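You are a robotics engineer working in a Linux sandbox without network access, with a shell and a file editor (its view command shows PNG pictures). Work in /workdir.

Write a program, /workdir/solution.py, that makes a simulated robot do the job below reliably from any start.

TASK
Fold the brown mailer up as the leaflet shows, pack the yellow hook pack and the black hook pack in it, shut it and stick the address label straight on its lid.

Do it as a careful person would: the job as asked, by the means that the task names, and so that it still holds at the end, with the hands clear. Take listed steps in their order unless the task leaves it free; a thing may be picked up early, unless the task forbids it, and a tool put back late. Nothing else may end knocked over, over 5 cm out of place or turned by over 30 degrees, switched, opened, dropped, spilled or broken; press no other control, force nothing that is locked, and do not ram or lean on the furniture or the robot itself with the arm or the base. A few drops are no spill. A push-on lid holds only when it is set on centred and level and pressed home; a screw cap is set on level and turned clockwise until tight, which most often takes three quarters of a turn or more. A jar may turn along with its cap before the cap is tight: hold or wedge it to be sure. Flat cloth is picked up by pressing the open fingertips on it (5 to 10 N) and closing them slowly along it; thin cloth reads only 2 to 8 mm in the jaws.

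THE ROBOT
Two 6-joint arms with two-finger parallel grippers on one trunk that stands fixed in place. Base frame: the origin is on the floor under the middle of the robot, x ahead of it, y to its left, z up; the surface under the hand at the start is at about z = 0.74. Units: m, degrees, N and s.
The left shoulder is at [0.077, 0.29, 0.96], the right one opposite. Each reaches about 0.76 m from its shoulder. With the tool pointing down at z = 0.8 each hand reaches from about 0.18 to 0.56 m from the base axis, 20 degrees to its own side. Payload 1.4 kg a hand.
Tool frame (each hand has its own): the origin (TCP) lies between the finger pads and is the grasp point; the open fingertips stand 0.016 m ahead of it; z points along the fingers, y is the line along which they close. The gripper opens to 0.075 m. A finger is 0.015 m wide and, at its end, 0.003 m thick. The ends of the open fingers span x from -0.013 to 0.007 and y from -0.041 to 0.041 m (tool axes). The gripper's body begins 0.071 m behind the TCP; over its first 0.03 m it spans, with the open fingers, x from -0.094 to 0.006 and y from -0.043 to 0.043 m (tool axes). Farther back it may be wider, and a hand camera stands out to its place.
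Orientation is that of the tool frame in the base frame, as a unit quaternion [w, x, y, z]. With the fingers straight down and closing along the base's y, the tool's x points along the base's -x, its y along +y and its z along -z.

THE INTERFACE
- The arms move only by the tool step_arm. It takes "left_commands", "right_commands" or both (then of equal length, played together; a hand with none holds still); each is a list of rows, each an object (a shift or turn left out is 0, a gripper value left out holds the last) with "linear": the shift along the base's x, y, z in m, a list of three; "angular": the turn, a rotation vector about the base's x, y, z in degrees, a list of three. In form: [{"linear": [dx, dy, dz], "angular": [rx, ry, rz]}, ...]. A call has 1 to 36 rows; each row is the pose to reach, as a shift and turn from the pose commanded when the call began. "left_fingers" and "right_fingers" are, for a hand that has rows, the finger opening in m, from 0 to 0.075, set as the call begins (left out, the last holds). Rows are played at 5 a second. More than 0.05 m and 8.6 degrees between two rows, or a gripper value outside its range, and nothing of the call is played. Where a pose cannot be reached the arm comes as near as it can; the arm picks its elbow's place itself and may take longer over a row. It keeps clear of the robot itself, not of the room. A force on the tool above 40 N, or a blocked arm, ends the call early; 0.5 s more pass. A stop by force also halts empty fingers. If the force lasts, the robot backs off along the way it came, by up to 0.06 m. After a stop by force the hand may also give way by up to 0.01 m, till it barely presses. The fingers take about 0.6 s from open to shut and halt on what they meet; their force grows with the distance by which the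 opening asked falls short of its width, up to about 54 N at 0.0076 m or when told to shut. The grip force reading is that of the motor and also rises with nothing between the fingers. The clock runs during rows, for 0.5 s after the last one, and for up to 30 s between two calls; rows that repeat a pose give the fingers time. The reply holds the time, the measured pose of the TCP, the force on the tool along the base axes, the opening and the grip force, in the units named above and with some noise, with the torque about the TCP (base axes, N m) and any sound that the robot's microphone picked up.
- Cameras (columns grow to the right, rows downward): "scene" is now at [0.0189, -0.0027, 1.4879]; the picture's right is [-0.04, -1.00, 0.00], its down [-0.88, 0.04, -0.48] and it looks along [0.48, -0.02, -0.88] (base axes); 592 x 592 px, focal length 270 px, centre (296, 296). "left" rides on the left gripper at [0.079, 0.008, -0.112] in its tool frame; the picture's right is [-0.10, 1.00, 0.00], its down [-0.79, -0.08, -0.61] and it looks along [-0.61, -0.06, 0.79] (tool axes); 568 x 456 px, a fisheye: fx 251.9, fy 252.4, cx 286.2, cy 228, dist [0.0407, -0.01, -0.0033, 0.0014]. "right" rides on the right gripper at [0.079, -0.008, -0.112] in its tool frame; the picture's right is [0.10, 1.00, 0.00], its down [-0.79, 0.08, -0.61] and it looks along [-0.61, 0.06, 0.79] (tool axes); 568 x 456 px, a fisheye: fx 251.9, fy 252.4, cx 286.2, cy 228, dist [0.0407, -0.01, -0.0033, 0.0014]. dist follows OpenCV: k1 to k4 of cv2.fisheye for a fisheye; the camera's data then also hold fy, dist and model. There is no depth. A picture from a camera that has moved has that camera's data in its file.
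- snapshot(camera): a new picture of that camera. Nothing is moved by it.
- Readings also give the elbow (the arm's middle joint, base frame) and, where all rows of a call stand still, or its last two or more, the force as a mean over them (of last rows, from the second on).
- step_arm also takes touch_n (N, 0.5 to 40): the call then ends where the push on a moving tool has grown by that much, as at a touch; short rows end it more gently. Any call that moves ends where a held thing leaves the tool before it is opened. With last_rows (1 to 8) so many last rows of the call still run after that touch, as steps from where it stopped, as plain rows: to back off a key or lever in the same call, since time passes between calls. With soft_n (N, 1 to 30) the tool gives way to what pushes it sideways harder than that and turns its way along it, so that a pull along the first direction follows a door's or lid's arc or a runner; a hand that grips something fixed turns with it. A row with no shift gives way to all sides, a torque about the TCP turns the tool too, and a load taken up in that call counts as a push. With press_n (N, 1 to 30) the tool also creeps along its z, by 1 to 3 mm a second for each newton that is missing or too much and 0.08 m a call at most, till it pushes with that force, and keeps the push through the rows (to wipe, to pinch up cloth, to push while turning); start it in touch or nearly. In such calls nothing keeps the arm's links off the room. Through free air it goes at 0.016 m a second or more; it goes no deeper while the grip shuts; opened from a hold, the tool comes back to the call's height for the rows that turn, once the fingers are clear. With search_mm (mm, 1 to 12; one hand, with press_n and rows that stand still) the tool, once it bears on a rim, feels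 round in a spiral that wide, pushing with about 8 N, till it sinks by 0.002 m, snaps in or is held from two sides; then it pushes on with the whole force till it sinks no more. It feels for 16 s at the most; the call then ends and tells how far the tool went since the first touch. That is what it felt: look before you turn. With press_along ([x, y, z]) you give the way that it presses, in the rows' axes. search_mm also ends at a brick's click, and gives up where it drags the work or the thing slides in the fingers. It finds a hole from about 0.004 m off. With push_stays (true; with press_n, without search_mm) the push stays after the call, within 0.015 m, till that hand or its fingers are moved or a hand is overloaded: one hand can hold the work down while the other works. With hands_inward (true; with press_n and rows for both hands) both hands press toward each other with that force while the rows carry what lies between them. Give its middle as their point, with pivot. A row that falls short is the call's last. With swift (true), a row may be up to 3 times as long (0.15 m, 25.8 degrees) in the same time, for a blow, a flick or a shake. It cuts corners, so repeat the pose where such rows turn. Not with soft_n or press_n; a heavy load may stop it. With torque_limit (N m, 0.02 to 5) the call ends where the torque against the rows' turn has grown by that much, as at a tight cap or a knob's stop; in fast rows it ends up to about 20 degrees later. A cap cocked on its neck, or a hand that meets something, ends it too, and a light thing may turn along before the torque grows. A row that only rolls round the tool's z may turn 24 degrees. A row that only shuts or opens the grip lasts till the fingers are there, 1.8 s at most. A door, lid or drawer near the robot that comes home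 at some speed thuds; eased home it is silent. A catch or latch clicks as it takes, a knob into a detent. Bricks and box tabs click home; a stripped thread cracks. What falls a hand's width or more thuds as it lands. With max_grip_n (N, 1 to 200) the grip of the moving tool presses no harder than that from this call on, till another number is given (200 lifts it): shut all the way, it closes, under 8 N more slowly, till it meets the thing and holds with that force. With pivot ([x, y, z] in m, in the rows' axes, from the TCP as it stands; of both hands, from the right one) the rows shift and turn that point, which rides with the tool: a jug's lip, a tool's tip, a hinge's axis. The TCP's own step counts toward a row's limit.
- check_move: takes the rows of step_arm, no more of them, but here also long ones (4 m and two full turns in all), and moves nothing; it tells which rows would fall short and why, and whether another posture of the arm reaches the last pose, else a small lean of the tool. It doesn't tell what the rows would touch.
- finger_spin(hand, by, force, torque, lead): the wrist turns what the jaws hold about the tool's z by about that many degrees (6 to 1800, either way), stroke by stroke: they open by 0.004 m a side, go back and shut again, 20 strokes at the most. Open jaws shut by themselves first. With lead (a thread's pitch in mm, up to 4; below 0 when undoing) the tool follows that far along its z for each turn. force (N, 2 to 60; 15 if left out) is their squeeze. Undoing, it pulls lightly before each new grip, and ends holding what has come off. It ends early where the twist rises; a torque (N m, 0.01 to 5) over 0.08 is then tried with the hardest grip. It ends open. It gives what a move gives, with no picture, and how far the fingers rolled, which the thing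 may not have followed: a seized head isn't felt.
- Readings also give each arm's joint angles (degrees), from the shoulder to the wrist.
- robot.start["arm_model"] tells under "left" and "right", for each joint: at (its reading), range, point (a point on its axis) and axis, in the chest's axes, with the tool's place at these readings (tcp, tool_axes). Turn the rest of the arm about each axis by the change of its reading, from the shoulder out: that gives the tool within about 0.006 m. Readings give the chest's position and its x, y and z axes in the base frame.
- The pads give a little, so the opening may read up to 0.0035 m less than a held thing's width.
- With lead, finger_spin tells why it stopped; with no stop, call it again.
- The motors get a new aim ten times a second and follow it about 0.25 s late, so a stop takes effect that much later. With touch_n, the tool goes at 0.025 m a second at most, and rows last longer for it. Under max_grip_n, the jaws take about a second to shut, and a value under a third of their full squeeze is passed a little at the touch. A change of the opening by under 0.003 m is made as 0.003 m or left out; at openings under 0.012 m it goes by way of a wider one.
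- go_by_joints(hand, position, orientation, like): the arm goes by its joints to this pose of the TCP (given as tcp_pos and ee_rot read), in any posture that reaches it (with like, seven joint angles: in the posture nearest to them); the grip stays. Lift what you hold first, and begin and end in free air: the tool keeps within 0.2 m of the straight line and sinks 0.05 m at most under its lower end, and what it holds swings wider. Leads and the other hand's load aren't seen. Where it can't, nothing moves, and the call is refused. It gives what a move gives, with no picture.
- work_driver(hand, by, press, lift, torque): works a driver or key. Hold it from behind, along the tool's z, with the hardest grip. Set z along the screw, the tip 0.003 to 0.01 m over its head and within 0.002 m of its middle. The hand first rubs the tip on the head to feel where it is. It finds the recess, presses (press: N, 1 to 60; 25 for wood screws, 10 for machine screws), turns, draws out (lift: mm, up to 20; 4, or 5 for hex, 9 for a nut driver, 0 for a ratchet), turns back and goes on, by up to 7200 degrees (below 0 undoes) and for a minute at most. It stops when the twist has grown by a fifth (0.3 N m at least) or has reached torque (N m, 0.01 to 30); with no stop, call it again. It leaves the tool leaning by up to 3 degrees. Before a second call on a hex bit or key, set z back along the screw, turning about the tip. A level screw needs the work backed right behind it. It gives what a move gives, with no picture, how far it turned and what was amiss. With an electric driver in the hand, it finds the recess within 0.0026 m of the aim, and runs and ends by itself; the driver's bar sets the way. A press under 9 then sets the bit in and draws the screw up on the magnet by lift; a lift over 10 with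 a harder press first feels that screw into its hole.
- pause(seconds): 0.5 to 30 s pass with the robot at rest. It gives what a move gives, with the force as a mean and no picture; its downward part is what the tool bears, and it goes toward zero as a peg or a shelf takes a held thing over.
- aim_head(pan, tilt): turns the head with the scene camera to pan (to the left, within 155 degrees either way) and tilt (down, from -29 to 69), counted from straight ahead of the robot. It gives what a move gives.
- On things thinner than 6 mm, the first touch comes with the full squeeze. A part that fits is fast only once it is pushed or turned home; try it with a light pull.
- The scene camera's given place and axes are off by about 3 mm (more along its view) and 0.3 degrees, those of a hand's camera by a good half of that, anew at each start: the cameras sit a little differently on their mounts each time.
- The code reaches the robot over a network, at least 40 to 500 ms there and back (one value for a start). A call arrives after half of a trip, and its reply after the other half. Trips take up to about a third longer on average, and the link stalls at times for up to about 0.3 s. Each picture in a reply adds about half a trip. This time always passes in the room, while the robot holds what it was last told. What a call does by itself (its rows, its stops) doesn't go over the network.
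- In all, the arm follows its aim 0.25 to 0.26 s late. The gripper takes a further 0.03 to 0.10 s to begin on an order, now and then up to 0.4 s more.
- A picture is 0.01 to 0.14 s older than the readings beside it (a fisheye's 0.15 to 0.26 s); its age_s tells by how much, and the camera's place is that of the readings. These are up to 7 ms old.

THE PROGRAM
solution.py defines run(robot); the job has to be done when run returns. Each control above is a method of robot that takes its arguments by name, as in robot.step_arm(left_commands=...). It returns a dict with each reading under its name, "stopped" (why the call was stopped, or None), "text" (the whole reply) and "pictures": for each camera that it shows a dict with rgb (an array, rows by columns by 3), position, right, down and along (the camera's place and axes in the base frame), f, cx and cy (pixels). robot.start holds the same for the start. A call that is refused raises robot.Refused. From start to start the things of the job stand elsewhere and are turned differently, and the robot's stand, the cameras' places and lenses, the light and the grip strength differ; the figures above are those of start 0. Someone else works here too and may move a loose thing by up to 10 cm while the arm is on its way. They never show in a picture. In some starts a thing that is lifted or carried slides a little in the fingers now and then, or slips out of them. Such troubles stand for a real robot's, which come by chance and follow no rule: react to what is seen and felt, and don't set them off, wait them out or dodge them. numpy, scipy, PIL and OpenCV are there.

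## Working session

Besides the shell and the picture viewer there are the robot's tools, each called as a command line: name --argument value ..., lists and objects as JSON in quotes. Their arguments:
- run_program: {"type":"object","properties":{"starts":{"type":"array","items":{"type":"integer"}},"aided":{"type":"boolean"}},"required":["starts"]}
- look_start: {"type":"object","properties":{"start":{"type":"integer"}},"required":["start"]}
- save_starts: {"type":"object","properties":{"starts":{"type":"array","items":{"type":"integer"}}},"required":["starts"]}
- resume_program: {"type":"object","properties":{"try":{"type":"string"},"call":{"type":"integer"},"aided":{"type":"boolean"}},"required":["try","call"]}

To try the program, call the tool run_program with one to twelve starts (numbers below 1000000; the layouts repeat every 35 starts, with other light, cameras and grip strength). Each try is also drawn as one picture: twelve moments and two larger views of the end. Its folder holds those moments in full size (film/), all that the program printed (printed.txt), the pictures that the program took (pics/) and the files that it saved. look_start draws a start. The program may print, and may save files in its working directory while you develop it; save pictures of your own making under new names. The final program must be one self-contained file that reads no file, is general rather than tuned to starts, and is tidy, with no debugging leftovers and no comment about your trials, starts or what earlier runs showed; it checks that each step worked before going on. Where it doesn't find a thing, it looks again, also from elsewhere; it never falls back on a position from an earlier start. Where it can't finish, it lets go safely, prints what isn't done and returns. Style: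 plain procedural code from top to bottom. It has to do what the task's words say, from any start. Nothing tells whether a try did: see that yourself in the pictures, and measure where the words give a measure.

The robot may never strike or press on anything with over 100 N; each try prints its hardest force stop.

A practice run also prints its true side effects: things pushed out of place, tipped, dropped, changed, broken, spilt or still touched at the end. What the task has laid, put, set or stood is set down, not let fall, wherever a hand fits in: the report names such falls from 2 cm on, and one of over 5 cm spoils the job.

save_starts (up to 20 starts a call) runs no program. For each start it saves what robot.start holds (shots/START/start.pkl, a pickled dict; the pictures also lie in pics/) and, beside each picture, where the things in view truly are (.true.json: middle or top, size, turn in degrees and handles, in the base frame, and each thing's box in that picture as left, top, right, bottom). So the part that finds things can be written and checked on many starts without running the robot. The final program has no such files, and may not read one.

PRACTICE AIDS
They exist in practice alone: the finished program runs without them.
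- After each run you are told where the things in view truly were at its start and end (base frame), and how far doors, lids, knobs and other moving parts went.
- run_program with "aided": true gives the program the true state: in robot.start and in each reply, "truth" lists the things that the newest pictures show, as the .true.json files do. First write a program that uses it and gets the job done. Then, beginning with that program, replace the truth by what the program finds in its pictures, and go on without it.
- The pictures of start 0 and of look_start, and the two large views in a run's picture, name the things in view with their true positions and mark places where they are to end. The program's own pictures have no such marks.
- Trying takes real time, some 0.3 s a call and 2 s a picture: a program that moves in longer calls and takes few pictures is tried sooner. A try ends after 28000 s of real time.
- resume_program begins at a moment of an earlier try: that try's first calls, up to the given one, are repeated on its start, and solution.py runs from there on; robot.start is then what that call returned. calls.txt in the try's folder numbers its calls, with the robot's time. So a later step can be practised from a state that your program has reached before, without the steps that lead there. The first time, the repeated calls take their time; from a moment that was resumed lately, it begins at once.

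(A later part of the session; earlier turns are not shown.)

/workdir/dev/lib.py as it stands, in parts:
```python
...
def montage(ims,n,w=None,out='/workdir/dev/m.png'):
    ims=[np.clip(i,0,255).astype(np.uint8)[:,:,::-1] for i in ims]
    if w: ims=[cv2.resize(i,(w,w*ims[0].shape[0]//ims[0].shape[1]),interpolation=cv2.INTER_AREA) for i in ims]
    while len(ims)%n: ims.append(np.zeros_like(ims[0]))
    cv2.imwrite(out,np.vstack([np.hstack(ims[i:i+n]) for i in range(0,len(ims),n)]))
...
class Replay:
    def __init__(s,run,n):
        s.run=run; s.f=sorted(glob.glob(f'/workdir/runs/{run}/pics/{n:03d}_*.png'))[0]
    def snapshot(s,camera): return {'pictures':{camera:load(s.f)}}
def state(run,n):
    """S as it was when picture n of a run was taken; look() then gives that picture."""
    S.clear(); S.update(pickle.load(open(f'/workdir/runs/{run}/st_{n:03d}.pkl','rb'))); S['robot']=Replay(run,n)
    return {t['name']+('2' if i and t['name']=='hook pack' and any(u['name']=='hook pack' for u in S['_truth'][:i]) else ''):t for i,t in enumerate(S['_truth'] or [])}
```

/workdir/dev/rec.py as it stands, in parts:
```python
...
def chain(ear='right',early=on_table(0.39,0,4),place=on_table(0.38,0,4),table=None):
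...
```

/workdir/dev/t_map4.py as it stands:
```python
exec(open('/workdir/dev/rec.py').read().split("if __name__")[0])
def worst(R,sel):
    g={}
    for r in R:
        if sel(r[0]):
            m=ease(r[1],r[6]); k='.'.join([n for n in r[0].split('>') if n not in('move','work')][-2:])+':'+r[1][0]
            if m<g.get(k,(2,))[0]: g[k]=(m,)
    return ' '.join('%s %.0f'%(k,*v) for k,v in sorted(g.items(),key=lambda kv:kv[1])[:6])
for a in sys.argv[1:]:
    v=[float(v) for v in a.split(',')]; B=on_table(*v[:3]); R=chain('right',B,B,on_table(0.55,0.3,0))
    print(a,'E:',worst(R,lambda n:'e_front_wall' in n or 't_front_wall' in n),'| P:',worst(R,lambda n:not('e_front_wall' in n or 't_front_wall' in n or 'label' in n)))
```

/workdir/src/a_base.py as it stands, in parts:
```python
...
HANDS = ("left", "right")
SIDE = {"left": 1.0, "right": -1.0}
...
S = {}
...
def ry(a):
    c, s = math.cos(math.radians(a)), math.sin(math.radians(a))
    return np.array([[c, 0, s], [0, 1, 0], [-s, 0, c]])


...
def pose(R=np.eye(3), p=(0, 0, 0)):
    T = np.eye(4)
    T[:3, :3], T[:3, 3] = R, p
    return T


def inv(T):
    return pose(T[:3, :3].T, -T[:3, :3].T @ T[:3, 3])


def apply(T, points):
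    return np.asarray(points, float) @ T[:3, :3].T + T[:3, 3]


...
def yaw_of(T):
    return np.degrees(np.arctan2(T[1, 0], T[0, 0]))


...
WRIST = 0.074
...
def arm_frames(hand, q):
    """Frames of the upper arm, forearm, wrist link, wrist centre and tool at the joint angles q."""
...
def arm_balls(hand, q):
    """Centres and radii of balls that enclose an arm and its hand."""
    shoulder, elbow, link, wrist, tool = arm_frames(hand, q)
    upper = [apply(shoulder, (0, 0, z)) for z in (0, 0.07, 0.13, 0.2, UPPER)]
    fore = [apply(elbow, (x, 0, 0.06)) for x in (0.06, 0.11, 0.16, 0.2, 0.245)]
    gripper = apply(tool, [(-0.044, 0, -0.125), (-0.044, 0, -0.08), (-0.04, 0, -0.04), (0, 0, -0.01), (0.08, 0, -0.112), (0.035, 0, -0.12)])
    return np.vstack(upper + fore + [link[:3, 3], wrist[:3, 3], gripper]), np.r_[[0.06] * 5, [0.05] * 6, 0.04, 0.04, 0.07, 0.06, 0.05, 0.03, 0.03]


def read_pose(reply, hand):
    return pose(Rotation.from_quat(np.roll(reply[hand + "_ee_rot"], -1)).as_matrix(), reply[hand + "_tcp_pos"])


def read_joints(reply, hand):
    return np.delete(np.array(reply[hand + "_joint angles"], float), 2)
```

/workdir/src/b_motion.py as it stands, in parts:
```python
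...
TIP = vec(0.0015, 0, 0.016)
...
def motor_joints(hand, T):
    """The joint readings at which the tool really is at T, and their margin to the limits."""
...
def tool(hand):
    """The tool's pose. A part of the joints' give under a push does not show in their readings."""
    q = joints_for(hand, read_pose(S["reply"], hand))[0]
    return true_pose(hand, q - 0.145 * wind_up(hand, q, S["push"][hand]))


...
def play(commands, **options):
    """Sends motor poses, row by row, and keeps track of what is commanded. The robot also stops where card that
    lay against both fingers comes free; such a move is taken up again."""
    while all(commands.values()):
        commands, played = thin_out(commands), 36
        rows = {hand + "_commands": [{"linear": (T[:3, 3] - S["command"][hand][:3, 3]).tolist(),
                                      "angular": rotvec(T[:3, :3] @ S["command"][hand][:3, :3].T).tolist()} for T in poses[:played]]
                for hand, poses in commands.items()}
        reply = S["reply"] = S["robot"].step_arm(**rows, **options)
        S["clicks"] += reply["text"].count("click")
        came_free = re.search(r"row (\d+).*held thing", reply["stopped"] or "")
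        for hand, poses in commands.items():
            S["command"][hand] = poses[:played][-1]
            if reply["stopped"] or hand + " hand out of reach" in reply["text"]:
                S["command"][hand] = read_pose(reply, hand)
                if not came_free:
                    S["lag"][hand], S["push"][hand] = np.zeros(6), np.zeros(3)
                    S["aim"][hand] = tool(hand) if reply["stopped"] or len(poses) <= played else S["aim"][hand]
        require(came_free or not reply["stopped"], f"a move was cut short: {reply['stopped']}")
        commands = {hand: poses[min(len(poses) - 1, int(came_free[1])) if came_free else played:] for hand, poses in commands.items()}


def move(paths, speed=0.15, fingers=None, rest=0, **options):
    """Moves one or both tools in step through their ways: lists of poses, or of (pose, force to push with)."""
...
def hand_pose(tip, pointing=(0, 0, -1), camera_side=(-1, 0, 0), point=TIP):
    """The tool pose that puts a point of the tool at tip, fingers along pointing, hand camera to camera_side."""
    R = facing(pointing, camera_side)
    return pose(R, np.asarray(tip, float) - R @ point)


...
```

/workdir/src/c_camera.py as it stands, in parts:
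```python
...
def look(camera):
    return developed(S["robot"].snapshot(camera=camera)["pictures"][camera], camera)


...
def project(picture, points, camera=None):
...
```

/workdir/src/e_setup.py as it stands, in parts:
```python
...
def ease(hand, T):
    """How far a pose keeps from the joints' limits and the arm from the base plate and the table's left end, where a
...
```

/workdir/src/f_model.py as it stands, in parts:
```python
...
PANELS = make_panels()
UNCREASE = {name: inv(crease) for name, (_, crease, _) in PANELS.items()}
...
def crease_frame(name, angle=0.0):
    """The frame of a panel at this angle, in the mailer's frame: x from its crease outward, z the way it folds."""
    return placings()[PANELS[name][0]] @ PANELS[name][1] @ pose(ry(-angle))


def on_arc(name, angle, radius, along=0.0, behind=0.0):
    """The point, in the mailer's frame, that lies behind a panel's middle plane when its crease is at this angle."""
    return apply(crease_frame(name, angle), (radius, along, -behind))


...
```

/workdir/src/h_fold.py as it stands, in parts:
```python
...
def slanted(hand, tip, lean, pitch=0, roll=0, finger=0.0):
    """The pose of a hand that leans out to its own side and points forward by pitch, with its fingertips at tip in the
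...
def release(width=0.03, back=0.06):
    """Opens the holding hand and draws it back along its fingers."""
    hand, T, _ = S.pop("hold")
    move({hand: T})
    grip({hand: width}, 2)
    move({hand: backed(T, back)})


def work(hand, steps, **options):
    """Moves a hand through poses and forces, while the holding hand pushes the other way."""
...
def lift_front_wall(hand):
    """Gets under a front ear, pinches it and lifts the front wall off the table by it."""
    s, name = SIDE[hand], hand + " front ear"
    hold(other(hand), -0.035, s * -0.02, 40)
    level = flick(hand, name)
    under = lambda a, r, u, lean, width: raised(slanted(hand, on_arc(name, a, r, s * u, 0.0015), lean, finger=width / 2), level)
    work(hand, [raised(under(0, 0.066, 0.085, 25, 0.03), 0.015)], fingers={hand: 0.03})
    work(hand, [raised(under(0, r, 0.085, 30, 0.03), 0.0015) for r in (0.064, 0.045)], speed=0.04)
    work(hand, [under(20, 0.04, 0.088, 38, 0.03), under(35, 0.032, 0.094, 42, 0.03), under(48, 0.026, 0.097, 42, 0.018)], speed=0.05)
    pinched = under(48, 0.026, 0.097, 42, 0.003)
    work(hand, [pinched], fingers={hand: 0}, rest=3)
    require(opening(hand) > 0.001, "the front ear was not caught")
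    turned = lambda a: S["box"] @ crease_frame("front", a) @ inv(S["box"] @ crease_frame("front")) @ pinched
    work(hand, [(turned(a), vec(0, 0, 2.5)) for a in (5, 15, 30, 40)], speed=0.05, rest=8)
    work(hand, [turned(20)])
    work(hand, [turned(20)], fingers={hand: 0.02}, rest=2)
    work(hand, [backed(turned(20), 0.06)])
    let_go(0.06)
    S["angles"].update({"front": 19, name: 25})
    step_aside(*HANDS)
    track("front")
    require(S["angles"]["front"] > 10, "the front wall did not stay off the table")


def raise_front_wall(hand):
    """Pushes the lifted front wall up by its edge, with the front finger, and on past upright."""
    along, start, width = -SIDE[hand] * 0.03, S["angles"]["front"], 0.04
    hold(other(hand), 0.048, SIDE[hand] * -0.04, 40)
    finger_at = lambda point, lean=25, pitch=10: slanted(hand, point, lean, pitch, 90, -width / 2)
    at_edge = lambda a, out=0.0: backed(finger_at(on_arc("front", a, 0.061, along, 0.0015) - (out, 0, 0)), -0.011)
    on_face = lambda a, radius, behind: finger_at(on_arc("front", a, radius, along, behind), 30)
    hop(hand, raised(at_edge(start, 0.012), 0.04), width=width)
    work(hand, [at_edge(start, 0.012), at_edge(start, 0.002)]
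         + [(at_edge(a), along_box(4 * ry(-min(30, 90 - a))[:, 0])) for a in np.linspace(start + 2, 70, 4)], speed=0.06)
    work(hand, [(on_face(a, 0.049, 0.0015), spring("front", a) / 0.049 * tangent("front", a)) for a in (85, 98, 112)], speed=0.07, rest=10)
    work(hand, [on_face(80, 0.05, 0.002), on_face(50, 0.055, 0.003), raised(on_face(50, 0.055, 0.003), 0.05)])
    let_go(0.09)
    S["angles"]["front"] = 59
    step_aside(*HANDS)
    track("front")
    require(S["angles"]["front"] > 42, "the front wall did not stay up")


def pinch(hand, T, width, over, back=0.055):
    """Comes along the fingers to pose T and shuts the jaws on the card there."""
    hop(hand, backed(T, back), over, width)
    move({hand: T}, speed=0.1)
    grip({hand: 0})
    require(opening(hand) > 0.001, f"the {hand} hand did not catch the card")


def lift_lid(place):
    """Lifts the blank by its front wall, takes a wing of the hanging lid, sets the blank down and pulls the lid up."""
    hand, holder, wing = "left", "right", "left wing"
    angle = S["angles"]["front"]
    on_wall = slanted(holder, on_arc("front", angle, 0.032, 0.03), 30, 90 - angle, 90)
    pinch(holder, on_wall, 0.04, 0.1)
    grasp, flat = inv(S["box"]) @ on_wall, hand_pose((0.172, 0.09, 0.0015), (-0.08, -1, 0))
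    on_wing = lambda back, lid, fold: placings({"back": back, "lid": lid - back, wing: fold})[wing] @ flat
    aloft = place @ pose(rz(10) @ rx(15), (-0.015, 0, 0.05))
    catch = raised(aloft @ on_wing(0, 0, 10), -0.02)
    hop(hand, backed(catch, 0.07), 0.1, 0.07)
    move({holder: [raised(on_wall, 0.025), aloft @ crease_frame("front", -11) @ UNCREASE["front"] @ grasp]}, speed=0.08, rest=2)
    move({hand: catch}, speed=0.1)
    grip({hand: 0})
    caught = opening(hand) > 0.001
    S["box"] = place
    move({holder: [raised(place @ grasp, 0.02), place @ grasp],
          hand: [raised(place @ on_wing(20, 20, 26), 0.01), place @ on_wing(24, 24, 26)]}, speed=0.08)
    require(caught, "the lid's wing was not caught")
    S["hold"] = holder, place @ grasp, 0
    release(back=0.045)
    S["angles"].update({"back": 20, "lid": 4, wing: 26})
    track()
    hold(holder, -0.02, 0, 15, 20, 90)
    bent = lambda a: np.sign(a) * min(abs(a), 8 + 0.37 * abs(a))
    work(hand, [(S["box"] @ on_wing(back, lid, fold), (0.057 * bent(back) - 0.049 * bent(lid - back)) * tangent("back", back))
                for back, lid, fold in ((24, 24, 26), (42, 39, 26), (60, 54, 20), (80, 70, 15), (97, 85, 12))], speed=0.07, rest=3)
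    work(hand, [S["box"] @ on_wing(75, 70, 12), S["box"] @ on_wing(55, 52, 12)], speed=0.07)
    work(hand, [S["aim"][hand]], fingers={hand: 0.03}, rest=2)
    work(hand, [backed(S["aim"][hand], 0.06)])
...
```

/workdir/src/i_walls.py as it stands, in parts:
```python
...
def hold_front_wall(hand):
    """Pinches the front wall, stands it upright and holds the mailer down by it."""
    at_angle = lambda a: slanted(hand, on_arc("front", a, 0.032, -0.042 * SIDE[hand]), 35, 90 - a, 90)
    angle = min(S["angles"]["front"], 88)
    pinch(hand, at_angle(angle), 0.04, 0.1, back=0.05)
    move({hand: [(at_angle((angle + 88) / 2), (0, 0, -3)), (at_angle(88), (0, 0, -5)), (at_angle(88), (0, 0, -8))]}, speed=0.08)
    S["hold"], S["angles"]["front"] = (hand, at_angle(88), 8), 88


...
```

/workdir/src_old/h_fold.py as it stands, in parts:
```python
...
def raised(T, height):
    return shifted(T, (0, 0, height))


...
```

```bash
cd /workdir; python3 - <<'EOF'
def sub(f,a,b):
    s=open(f).read(); assert s.count(a)==1,(f,a,s.count(a)); open(f,'w').write(s.replace(a,b))
sub('src/b_motion.py','''            if reply["stopped"] or hand + " hand out of reach" in reply["text"]:
                S["command"][hand] = read_pose(reply, hand)
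                if not came_free:
                    S["lag"][hand], S["push"][hand] = np.zeros(6), np.zeros(3)
                    S["aim"][hand] = tool(hand) if reply["stopped"] or len(poses) <= played else S["aim"][hand]
''','''            if reply["stopped"] or hand + " hand out of reach" in reply["text"]:
                S["command"][hand] = read_pose(reply, hand)
            if reply["stopped"] and not came_free:
                S["lag"][hand], S["push"][hand] = np.zeros(6), np.zeros(3)
                S["aim"][hand] = tool(hand)
''')
f='src/h_fold.py'
sub(f,'''    under = lambda a, r, u, lean, width: raised(slanted(hand, on_arc(name, a, r, s * u, 0.0015), lean, finger=width / 2), level)
    work(hand, [raised(under(0, 0.066, 0.085, 25, 0.03), 0.015)], fingers={hand: 0.03})
    work(hand, [raised(under(0, r, 0.085, 30, 0.03), 0.0015) for r in (0.064, 0.045)], speed=0.04)
    work(hand, [under(20, 0.04, 0.088, 38, 0.03), under(35, 0.032, 0.094, 42, 0.03), under(48, 0.026, 0.097, 42, 0.018)], speed=0.05)
    pinched = under(48, 0.026, 0.097, 42, 0.003)
''','''
    def under(angle, radius, u, lean, width, swivel=0):
        T = slanted(hand, on_arc(name, angle, radius, s * u, 0.0015), lean, finger=width / 2)
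        return raised(T, level) @ pose(ry(-swivel), TIP - ry(-swivel) @ TIP)

    work(hand, [raised(under(0, 0.066, 0.082, 25, 0.03), 0.015)], fingers={hand: 0.03})
    work(hand, [raised(under(0, r, 0.082, 30, 0.03), 0.0015) for r in (0.064, 0.045)], speed=0.04)
    work(hand, [under(20, 0.04, 0.085, 38, 0.03, 4), under(35, 0.032, 0.088, 42, 0.03, 9), under(48, 0.026, 0.09, 42, 0.018, 14)], speed=0.05)
    pinched = under(48, 0.026, 0.09, 42, 0.003, 14)
''')
sub(f,'''    along, start, width = -SIDE[hand] * 0.03, S["angles"]["front"], 0.04
''','''    along, start, width = -SIDE[hand] * 0.03, S["angles"]["front"], 0.05
''')
sub(f,"lean=25, pitch=10: slanted","lean=25, pitch=8: slanted")
sub(f,'''    angle = S["angles"]["front"]
    on_wall = slanted(holder, on_arc("front", angle, 0.032, 0.03), 30, 90 - angle, 90)
    pinch(holder, on_wall, 0.04, 0.1)
    grasp, flat = inv(S["box"]) @ on_wall, hand_pose((0.172, 0.09, 0.0015), (-0.08, -1, 0))
''','''    on_wall = lambda angle: inv(S["box"]) @ slanted(holder, on_arc("front", angle, 0.032, 0.03), 30, 90 - angle, 90)
    grasp, flat = on_wall(max(S["angles"]["front"], 66)), hand_pose((0.172, 0.09, 0.0015), (-0.08, -1, 0))
    pinch(holder, S["box"] @ grasp, 0.06, 0.1)
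''')
sub(f,"(-0.015, 0, 0.05))","(0, 0, 0.09))")
sub(f,'''    move({holder: [raised(on_wall, 0.025), aloft @ crease_frame("front", -11) @ UNCREASE["front"] @ grasp]}, speed=0.08, rest=2)
''','''    move({holder: [raised(S["box"] @ grasp, 0.04), aloft @ on_wall(S["angles"]["front"] - 9)]}, speed=0.08, rest=2)
''')
sub(f,'''    move({holder: [raised(place @ grasp, 0.02), place @ grasp],
          hand: [raised(place @ on_wing(20, 20, 26), 0.01), place @ on_wing(24, 24, 26)]}, speed=0.08)
''','''    move({holder: [raised(place @ grasp, 0.04), place @ grasp],
          hand: [raised(place @ on_wing(16, 16, 22), 0.025), place @ on_wing(24, 24, 26)]}, speed=0.08)
''')
sub(f,"    release(back=0.045)\n    S[\"angles\"].update({\"back\": 20","    release(0.05, 0.045)\n    S[\"angles\"].update({\"back\": 20")
f='src/i_walls.py'
sub(f,'''    angle = min(S["angles"]["front"], 88)
    pinch(hand, at_angle(angle), 0.04, 0.1, back=0.05)
''','''    angle = np.clip(S["angles"]["front"], 66, 88)
    pinch(hand, at_angle(angle), 0.06 if angle < 75 else 0.04, 0.1, back=0.05)
''')
EOF
python3 - <<'EOF'
exec(open('/workdir/dev/rec.py').read().split("if __name__")[0])
R=chain()
for r in R:
    if 'lift_front_wall' in r[0] and r[1]=='right': 
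        T=r[2]; print(r[0][-20:],apply(T,TIP)*1000,T[:3,2]*100,round(ease('right',r[6])))
EOF
python3 dev/t_map4.py 0.32,0,4 0.335,0,4 0.35,0,4 0.365,0,4 0.38,0,4 0.40,0,4 0.42,0,4 0.44,0,4
```

```text
_wall>flick>hop>move [ -80.  -115.3   34.2] [ -0.   13.9 -99. ] 31
ront_wall>flick>move [ -80.  -115.3   12.2] [ -0.   13.9 -99. ] 31
ront_wall>flick>move [ -80.  -115.3    4.2] [ -0.   13.9 -99. ] 31
wall>flick>work>move [ -80.  -115.3    6.2] [ -0.   13.9 -99. ] 31
wall>flick>work>move [ -80.  -108.3    4.2] [ -0.   13.9 -99. ] 30
wall>flick>work>move [ -80.  -108.    11.6] [ -0.   13.9 -99. ] 30
wall>flick>work>move [ -80.  -106.7   18.8] [ -0.   13.9 -99. ] 30
wall>flick>work>move [ -80.  -104.3   25.9] [ -0.   13.9 -99. ] 30
wall>flick>work>move [ -80.  -101.    32.5] [ -0.   13.9 -99. ] 30
wall>flick>work>move [ -80.  -111.2   38.8] [ -0.   13.9 -99. ] 30
front_wall>work>move [ -82.  -137.4   21.3] [ -0.   42.3 -90.6] 32
front_wall>work>move [ -82. -136.    9.] [  0.   50.  -86.6] 32
front_wall>work>move [ -82. -117.    9.] [  0.   50.  -86.6] 31
front_wall>work>move [ -85.  -111.3   23. ] [  7.   61.4 -78.6] 26
front_wall>work>move [ -88.  -100.9   28.7] [ 15.6  66.1 -73.4] 19
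front_wall>work>move [-90.  -96.8  25.8] [ 24.2  64.9 -72.1] 13
front_wall>work>move [ -90.  -102.4   20.8] [ 24.2  64.9 -72.1] 13
front_wall>work>move [ -88.2 -102.4   23.7] [ 17.8  64.9 -73.9] 17
front_wall>work>move [ -83.9 -102.4   28.8] [  4.7  64.9 -75.9] 28
front_wall>work>move [ -75.9 -102.4   35. ] [-15.1  64.9 -74.5] 46
front_wall>work>move [ -69.7 -102.4   37.8] [-27.8  64.9 -70.8] 42
front_wall>work>move [ -81.4 -102.4   31.1] [ -1.9  64.9 -76. ] 34
front_wall>work>move [ -80.2 -141.4   76.7] [ -1.9  64.9 -76. ] 35
wall>step_aside>move [ -80.2 -141.4   90. ] [ -1.9  64.9 -76. ] 35
wall>step_aside>move [  -0. -210.  130.] [ 25.   25.9 -93.3] 50
0.32,0,4 E: lift_front_wall:r -17 raise_front_wall.hop:r -3 raise_front_wall:r -3 lift_front_wall.flick:r -2 | P: roll_side.hop:l -18 fold_side.roll_side:l -17 fold_front_ear.hop:l -1 lift_lid.release:r -1 pinch.hop:r -1 lift_lid.pinch:r -1
0.335,0,4 E: lift_front_wall:r -15 | P: roll_side.hop:l -10 fold_side.roll_side:l -10 lift_lid.release:r -0 pinch.hop:r 0
0.35,0,4 E: lift_front_wall:r -7 | P: roll_side.hop:l -3 fold_side.roll_side:l -2
0.365,0,4 E: lift_front_wall:r 0 | P: 
0.38,0,4 E:  | P: 
0.40,0,4 E:  | P: 
0.42,0,4 E:  | P: shut_lid:l 1
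0.44,0,4 E:  | P: shut_lid:l -22 lift_lid:l -17 lift_lid.hop:l -1 shut_lid.hop:l -0
```

```bash
cd /workdir; grep -h "leant" runs/063*/log.txt | cut -c1-250; grep -n "^6[678]\b" runs/063_start8/calls.txt | cut -c1-250; ls runs/063_start8; ls runs/063_start8/film; grep -l "leant" runs/*/printed.txt runs/*/log.txt 2>/dev/null | head -20
```

```text
62 fold_front_wall>lift_front_wall L(-35,20,3)d(2,-8,10)F(-1,1,25)w0.0 R(-75,-102,43)d(10,-5,10)F(-9,1,3)w2.1 | F=35 lbe=4 lo=4 box+3,-3,+3 t4 !! the right forearm leant on something, up to 22 N
63 fold_front_wall>lift_front_wall L(-35,20,3)d(2,-7,5)F(-0,1,22)w0.0 R(-88,-102,34)d(8,-4,-1)F(7,-5,-0)w2.2 | F=16 lbe=1 lo=1 box+3,-3,+2 !! the right forearm leant on something, up to 21 N
67 fold_front_wall>lift_front_wall L(-35,20,3)d(-2,-4,7)F(-2,0,28)w0.0 R(-77,-102,41)d(0,0,-1)F(-7,2,-1)w2.0 | F=38 box+5,-5,+0 !! the right forearm leant on something, up to 16 N
68 fold_front_wall>lift_front_wall L(-35,20,3)d(-2,-4,7)F(-2,2,28)w0.0 R(-89,-102,31)d(-0,1,0)F(3,-2,-2)w2.0 | F=20 box+5,-5,+0 !! the right forearm leant on something, up to 13 N
66:66 176.4 s step_arm
67:67 181.5 s step_arm
68:68 183.4 s step_arm
calls.txt
ck_000_survey.pkl
ck_005_fold_front_wall.pkl
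ck_084_fold_back_wall.pkl
film
film.png
log.txt
pics
printed.txt
solution.py
st_002.pkl
st_003.pkl
st_005.pkl
st_007.pkl
st_008.pkl
st_010.pkl
st_012.pkl
st_015.pkl
st_016.pkl
st_018.pkl
st_020.pkl
st_026.pkl
st_031.pkl
st_033.pkl
st_035.pkl
st_037.pkl
st_039.pkl
st_041.pkl
st_044.pkl
st_046.pkl
st_048.pkl
st_050.pkl
st_052.pkl
st_054.pkl
st_075.pkl
st_084.pkl
st_096.pkl
st_105.pkl
st_125.pkl
st_138.pkl
st_139.pkl
00_0s.png
01_11s.png
02_37s.png
03_67s.png
04_90s.png
05_119s.png
06_157s.png
07_197s.png
08_237s.png
09_289s.png
10_343s.png
11_367s.png
runs/005_start0/printed.txt
runs/011_start0/printed.txt
runs/019_start0/printed.txt
runs/037_start0/printed.txt
runs/045_start0/printed.txt
runs/046_start0/printed.txt
runs/053_start0/printed.txt
runs/063_start2/log.txt
runs/063_start8/log.txt
```

```bash
cd /workdir; cat > /tmp/a.py <<'EOF'
exec(open('/workdir/dev/lib.py').read())
for run,n in (('063_start8',75),('063_start2',None)):
    if n is None: n=int(sorted(glob.glob(f'/workdir/runs/{run}/st_0[67]*'))[0][-7:-4])
    state(run,n); S['angles']={k:0. for k in PANELS}
    hand='right'; s=-1; name='right front ear'
    for u,sw in ((0.097,0),(0.09,14)):
        T=slanted(hand,on_arc(name,48,0.026,s*u,0.0015),42,finger=0.0015)@pose(ry(-sw), TIP - ry(-sw) @ TIP)
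        for a in (0,20,40):
            U=S["box"] @ crease_frame("front", a) @ inv(S["box"] @ crease_frame("front")) @ T
            q,m=motor_joints(hand,U); fr=arm_frames(hand,q)
            print(run,sw,a,q,round(m),'link',fr[2][:3,3]*1000,'wrist',fr[3][:3,3]*1000,'cam',apply(fr[4],(0.079,0,-0.112))*1000)
    print(S['box'][:3,3],yaw_of(S['box']),[ (t['name'],t.get('centre')) for t in S['_truth'] if 'feeder' in t['name'] or 'label' in t['name']])
EOF
python3 /tmp/a.py
```

```text
Traceback (most recent call last):
  File "/tmp/a.py", line 4, in <module>
    state(run,n); S['angles']={k:0. for k in PANELS}
    ~~~~~^^^^^^^
  File "<string>", line 29, in state
  File "<string>", line 25, in __init__
IndexError: list index out of range
```

```bash
cd /workdir; ls runs/063_start8/pics | head -50 | tr '\n' ' '; ls runs/063_start2/pics | tr '\n' ' '; ls runs/063_start2/st_* | tr '\n' ' '
```

```text
000_left.json 000_left.png 000_right.json 000_right.png 000_scene.json 000_scene.png 002_scene.json 002_scene.png 003_scene.json 003_scene.png 005_scene.json 005_scene.png 007_left.json 007_left.png 009_left.json 009_left.png 011_left.json 011_left.png 014_left.json 014_left.png 018_right.json 018_right.png 019_right.json 019_right.png 023_right.json 023_right.png 026_right.json 026_right.png 035_scene.json 035_scene.png 042_scene.json 042_scene.png 044_left.json 044_left.png 047_left.json 047_left.png 050_left.json 050_left.png 053_left.json 053_left.png 056_left.json 056_left.png 060_right.json 060_right.png 062_right.json 062_right.png 065_right.json 065_right.png 067_right.json 067_right.png 000_left.json 000_left.png 000_right.json 000_right.png 000_scene.json 000_scene.png 002_scene.json 002_scene.png 003_scene.json 003_scene.png 005_scene.json 005_scene.png 007_left.json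 007_left.png 008_left.json 008_left.png 011_left.json 011_left.png 014_left.json 014_left.png 018_right.json 018_right.png 019_right.json 019_right.png 021_right.json 021_right.png 024_right.json 024_right.png 032_scene.json 032_scene.png 034_left.json 034_left.png 037_left.json 037_left.png 039_left.json 039_left.png 042_left.json 042_left.png 045_left.json 045_left.png 049_right.json 049_right.png 051_right.json 051_right.png 054_right.json 054_right.png 057_right.json 057_right.png 059_right.json 059_right.png 062_scene.json 062_scene.png 088_scene.json 088_scene.png 099_scene.json 099_scene.png 114_scene.json 114_scene.png 116_scene.json 116_scene.png runs/063_start2/st_002.pkl runs/063_start2/st_003.pkl runs/063_start2/st_005.pkl runs/063_start2/st_007.pkl runs/063_start2/st_008.pkl runs/063_start2/st_010.pkl runs/063_start2/st_012.pkl runs/063_start2/st_015.pkl runs/063_start2/st_016.pkl runs/063_start2/st_018.pkl runs/063_start2/st_020.pkl runs/063_start2/st_026.pkl runs/063_start2/st_028.pkl runs/063_start2/st_030.pkl runs/063_start2/st_032.pkl runs/063_start2/st_034.pkl runs/063_start2/st_036.pkl runs/063_start2/st_039.pkl runs/063_start2/st_041.pkl runs/063_start2/st_043.pkl runs/063_start2/st_045.pkl runs/063_start2/st_047.pkl runs/063_start2/st_049.pkl runs/063_start2/st_070.pkl runs/063_start2/st_079.pkl runs/063_start2/st_092.pkl runs/063_start2/st_094.pkl 
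```

```bash
cd /workdir; python3 - <<'EOF'
s=open('dev/lib.py').read()
s=s.replace("""s.run=run; s.f=sorted(glob.glob(f'/workdir/runs/{run}/pics/{n:03d}_*.png'))[0]""","""s.run=run; k=sorted(glob.glob(f'/workdir/runs/{run}/st_*.pkl')).index(f'/workdir/runs/{run}/st_{n:03d}.pkl')
        num=lambda f:int(f.split('/')[-1].split('_')[0]); L=sorted(glob.glob(f'/workdir/runs/{run}/pics/*.png'),key=num); s.f=L[len(L)-len(glob.glob(f'/workdir/runs/{run}/st_*.pkl')):][k]""")
open('dev/lib.py','w').write(s)
EOF
ls runs/063_start8/pics/*.png | wc -l;  python3 /tmp/a.py
```

```text
34
063_start8 0 0 [ 16.1  29.9 134.8   4.1  48.9  20. ] 40 link [ 323.3 -224.2  968.2] wrist [ 337.1 -220.2  895.6] cam [ 212.  -186.1  860.3]
063_start8 0 20 [ 13.7  41.8 113.6  35.   43.9  17.2] 42 link [ 402.6 -216.4  959.2] wrist [ 389.7 -219.6  886.4] cam [ 260.2 -184.9  896.2]
063_start8 0 40 [12.2 58.4 89.7 65.  40.4 13.1] 23 link [ 475.7 -210.4  921.9] wrist [ 436.3 -218.9  859.9] cam [ 318.1 -183.6  913.6]
063_start8 14 0 [ 17.6  24.2 149.3 -21.8  55.7  31.4] 26 link [ 265.3 -234.7  964. ] wrist [ 298.6 -224.1  898.8] cam [ 189.1 -171.3  841.4]
063_start8 14 20 [ 14.6  31.  129.6  11.5  49.6  30.1] 45 link [ 344.6 -226.1  975.4] wrist [ 354.5 -223.5  902.1] cam [ 232.1 -170.3  886. ]
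063_start8 14 40 [ 12.5  44.9 107.1  41.5  45.2  27.4] 43 link [ 425.3 -219.   958.5] wrist [ 408.4 -222.8  886.6] cam [ 288.  -169.2  913.6]
[0.4 0.  0.7] 1.7217313654999244 [('address label', [0.502, -0.212, 0.813]), ('label feeder', [0.562, -0.249, 0.777])]
063_start2 0 0 [ 15.3  33.1 128.4  12.2  46.5  10. ] 44 link [ 348.2 -221.2  967.9] wrist [ 356.  -219.   894.4] cam [ 228.5 -199.1  856.7]
063_start2 0 20 [ 14.1  45.9 106.1  42.9  44.    8.3] 42 link [ 426.3 -208.   955.4] wrist [ 407.8 -212.6  883.9] cam [ 275.  -193.   891.1]
063_start2 0 40 [13.3 63.2 81.  72.3 42.2  6.1] 16 link [ 495.7 -196.9  915.5] wrist [ 452.9 -207.1  856. ] cam [ 330.4 -185.7  907.1]
063_start2 14 0 [ 15.7  26.3 143.8 -14.2  50.6  21.5] 31 link [ 289.3 -235.7  965.6] wrist [ 318.3 -227.5  898.1] cam [ 204.3 -187.5  839.2]
063_start2 14 20 [ 14.2  34.5 122.9  19.1  47.7  20.7] 46 link [ 369.4 -221.7  974.5] wrist [ 373.8 -220.6  900.6] cam [ 246.3 -182.1  882.6]
063_start2 14 40 [13.2 49.3 99.3 48.9 45.5 19.1] 39 link [ 448.4 -209.   954.2] wrist [ 426.7 -214.1  883.6] cam [ 300.5 -175.   908.6]
[0.4 0.  0.7] 8.023709684227851 [('address label', [0.52, -0.214, 0.815]), ('label feeder', [0.559, -0.226, 0.777])]
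```

View /workdir/runs/063_start8/film/07_197s.png

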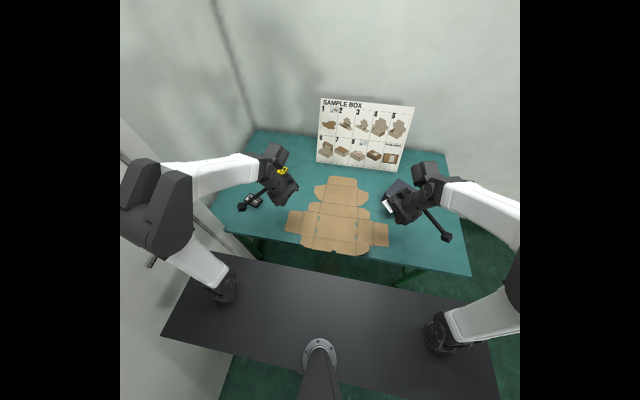

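```bash
cd /workdir; python3 - <<'EOF'
def sub(f,a,b):
    s=open(f).read(); assert s.count(a)==1,(f,a,s.count(a)); open(f,'w').write(s.replace(a,b))
sub('src/a_base.py','''    gripper = apply(tool, [(-0.044, 0, -0.125), (-0.044, 0, -0.08), (-0.04, 0, -0.04), (0, 0, -0.01), (0.08, 0, -0.112), (0.035, 0, -0.12)])
    return np.vstack(upper + fore + [link[:3, 3], wrist[:3, 3], gripper]), np.r_[[0.06] * 5, [0.05] * 6, 0.04, 0.04, 0.07, 0.06, 0.05, 0.03, 0.03]
''','''    housing = apply(link, [(0, 0, 0), (0, 0, -WRIST), (0.055, 0, -WRIST), (0.055, 0, -0.03)])
    gripper = apply(tool, [(-0.044, 0, -0.125), (-0.044, 0, -0.085), (0.08, 0, -0.112), (0.035, 0, -0.12), (-0.04, 0, -0.04), (0, 0, -0.01)])
    return np.vstack(upper + fore + [housing, gripper]), np.r_[[0.06] * 5, [0.05] * 5, [0.04] * 4, 0.06, 0.06, 0.03, 0.03, 0.05, 0.04]
''')
EOF
cat > /tmp/a.py <<'EOF'
exec(open('/workdir/dev/lib.py').read())
ims=[]
for run,n in (('063_start8',75),('063_start8',105),('063_start2',70)):
    state(run,n); p=look('scene'); im=cv2.resize(p['rgb'],None,fx=2,fy=2,interpolation=cv2.INTER_CUBIC)
    im=(255*(im/255)**0.6).astype(np.uint8)
    for h in HANDS:
        q=read_joints(S['reply'],h)
        for c,r in zip(*arm_balls(h,q)):
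            d=apply(inv(p['pose']),c)[2]; cv2.circle(im,[int(2*v) for v in project(p,c)],int(2*r*p['f']/d),(255,0,0),1)
    ims.append(im[380:760,100:1100])
montage(ims,1)
EOF
python3 /tmp/a.py
```

```text
(no output)
```

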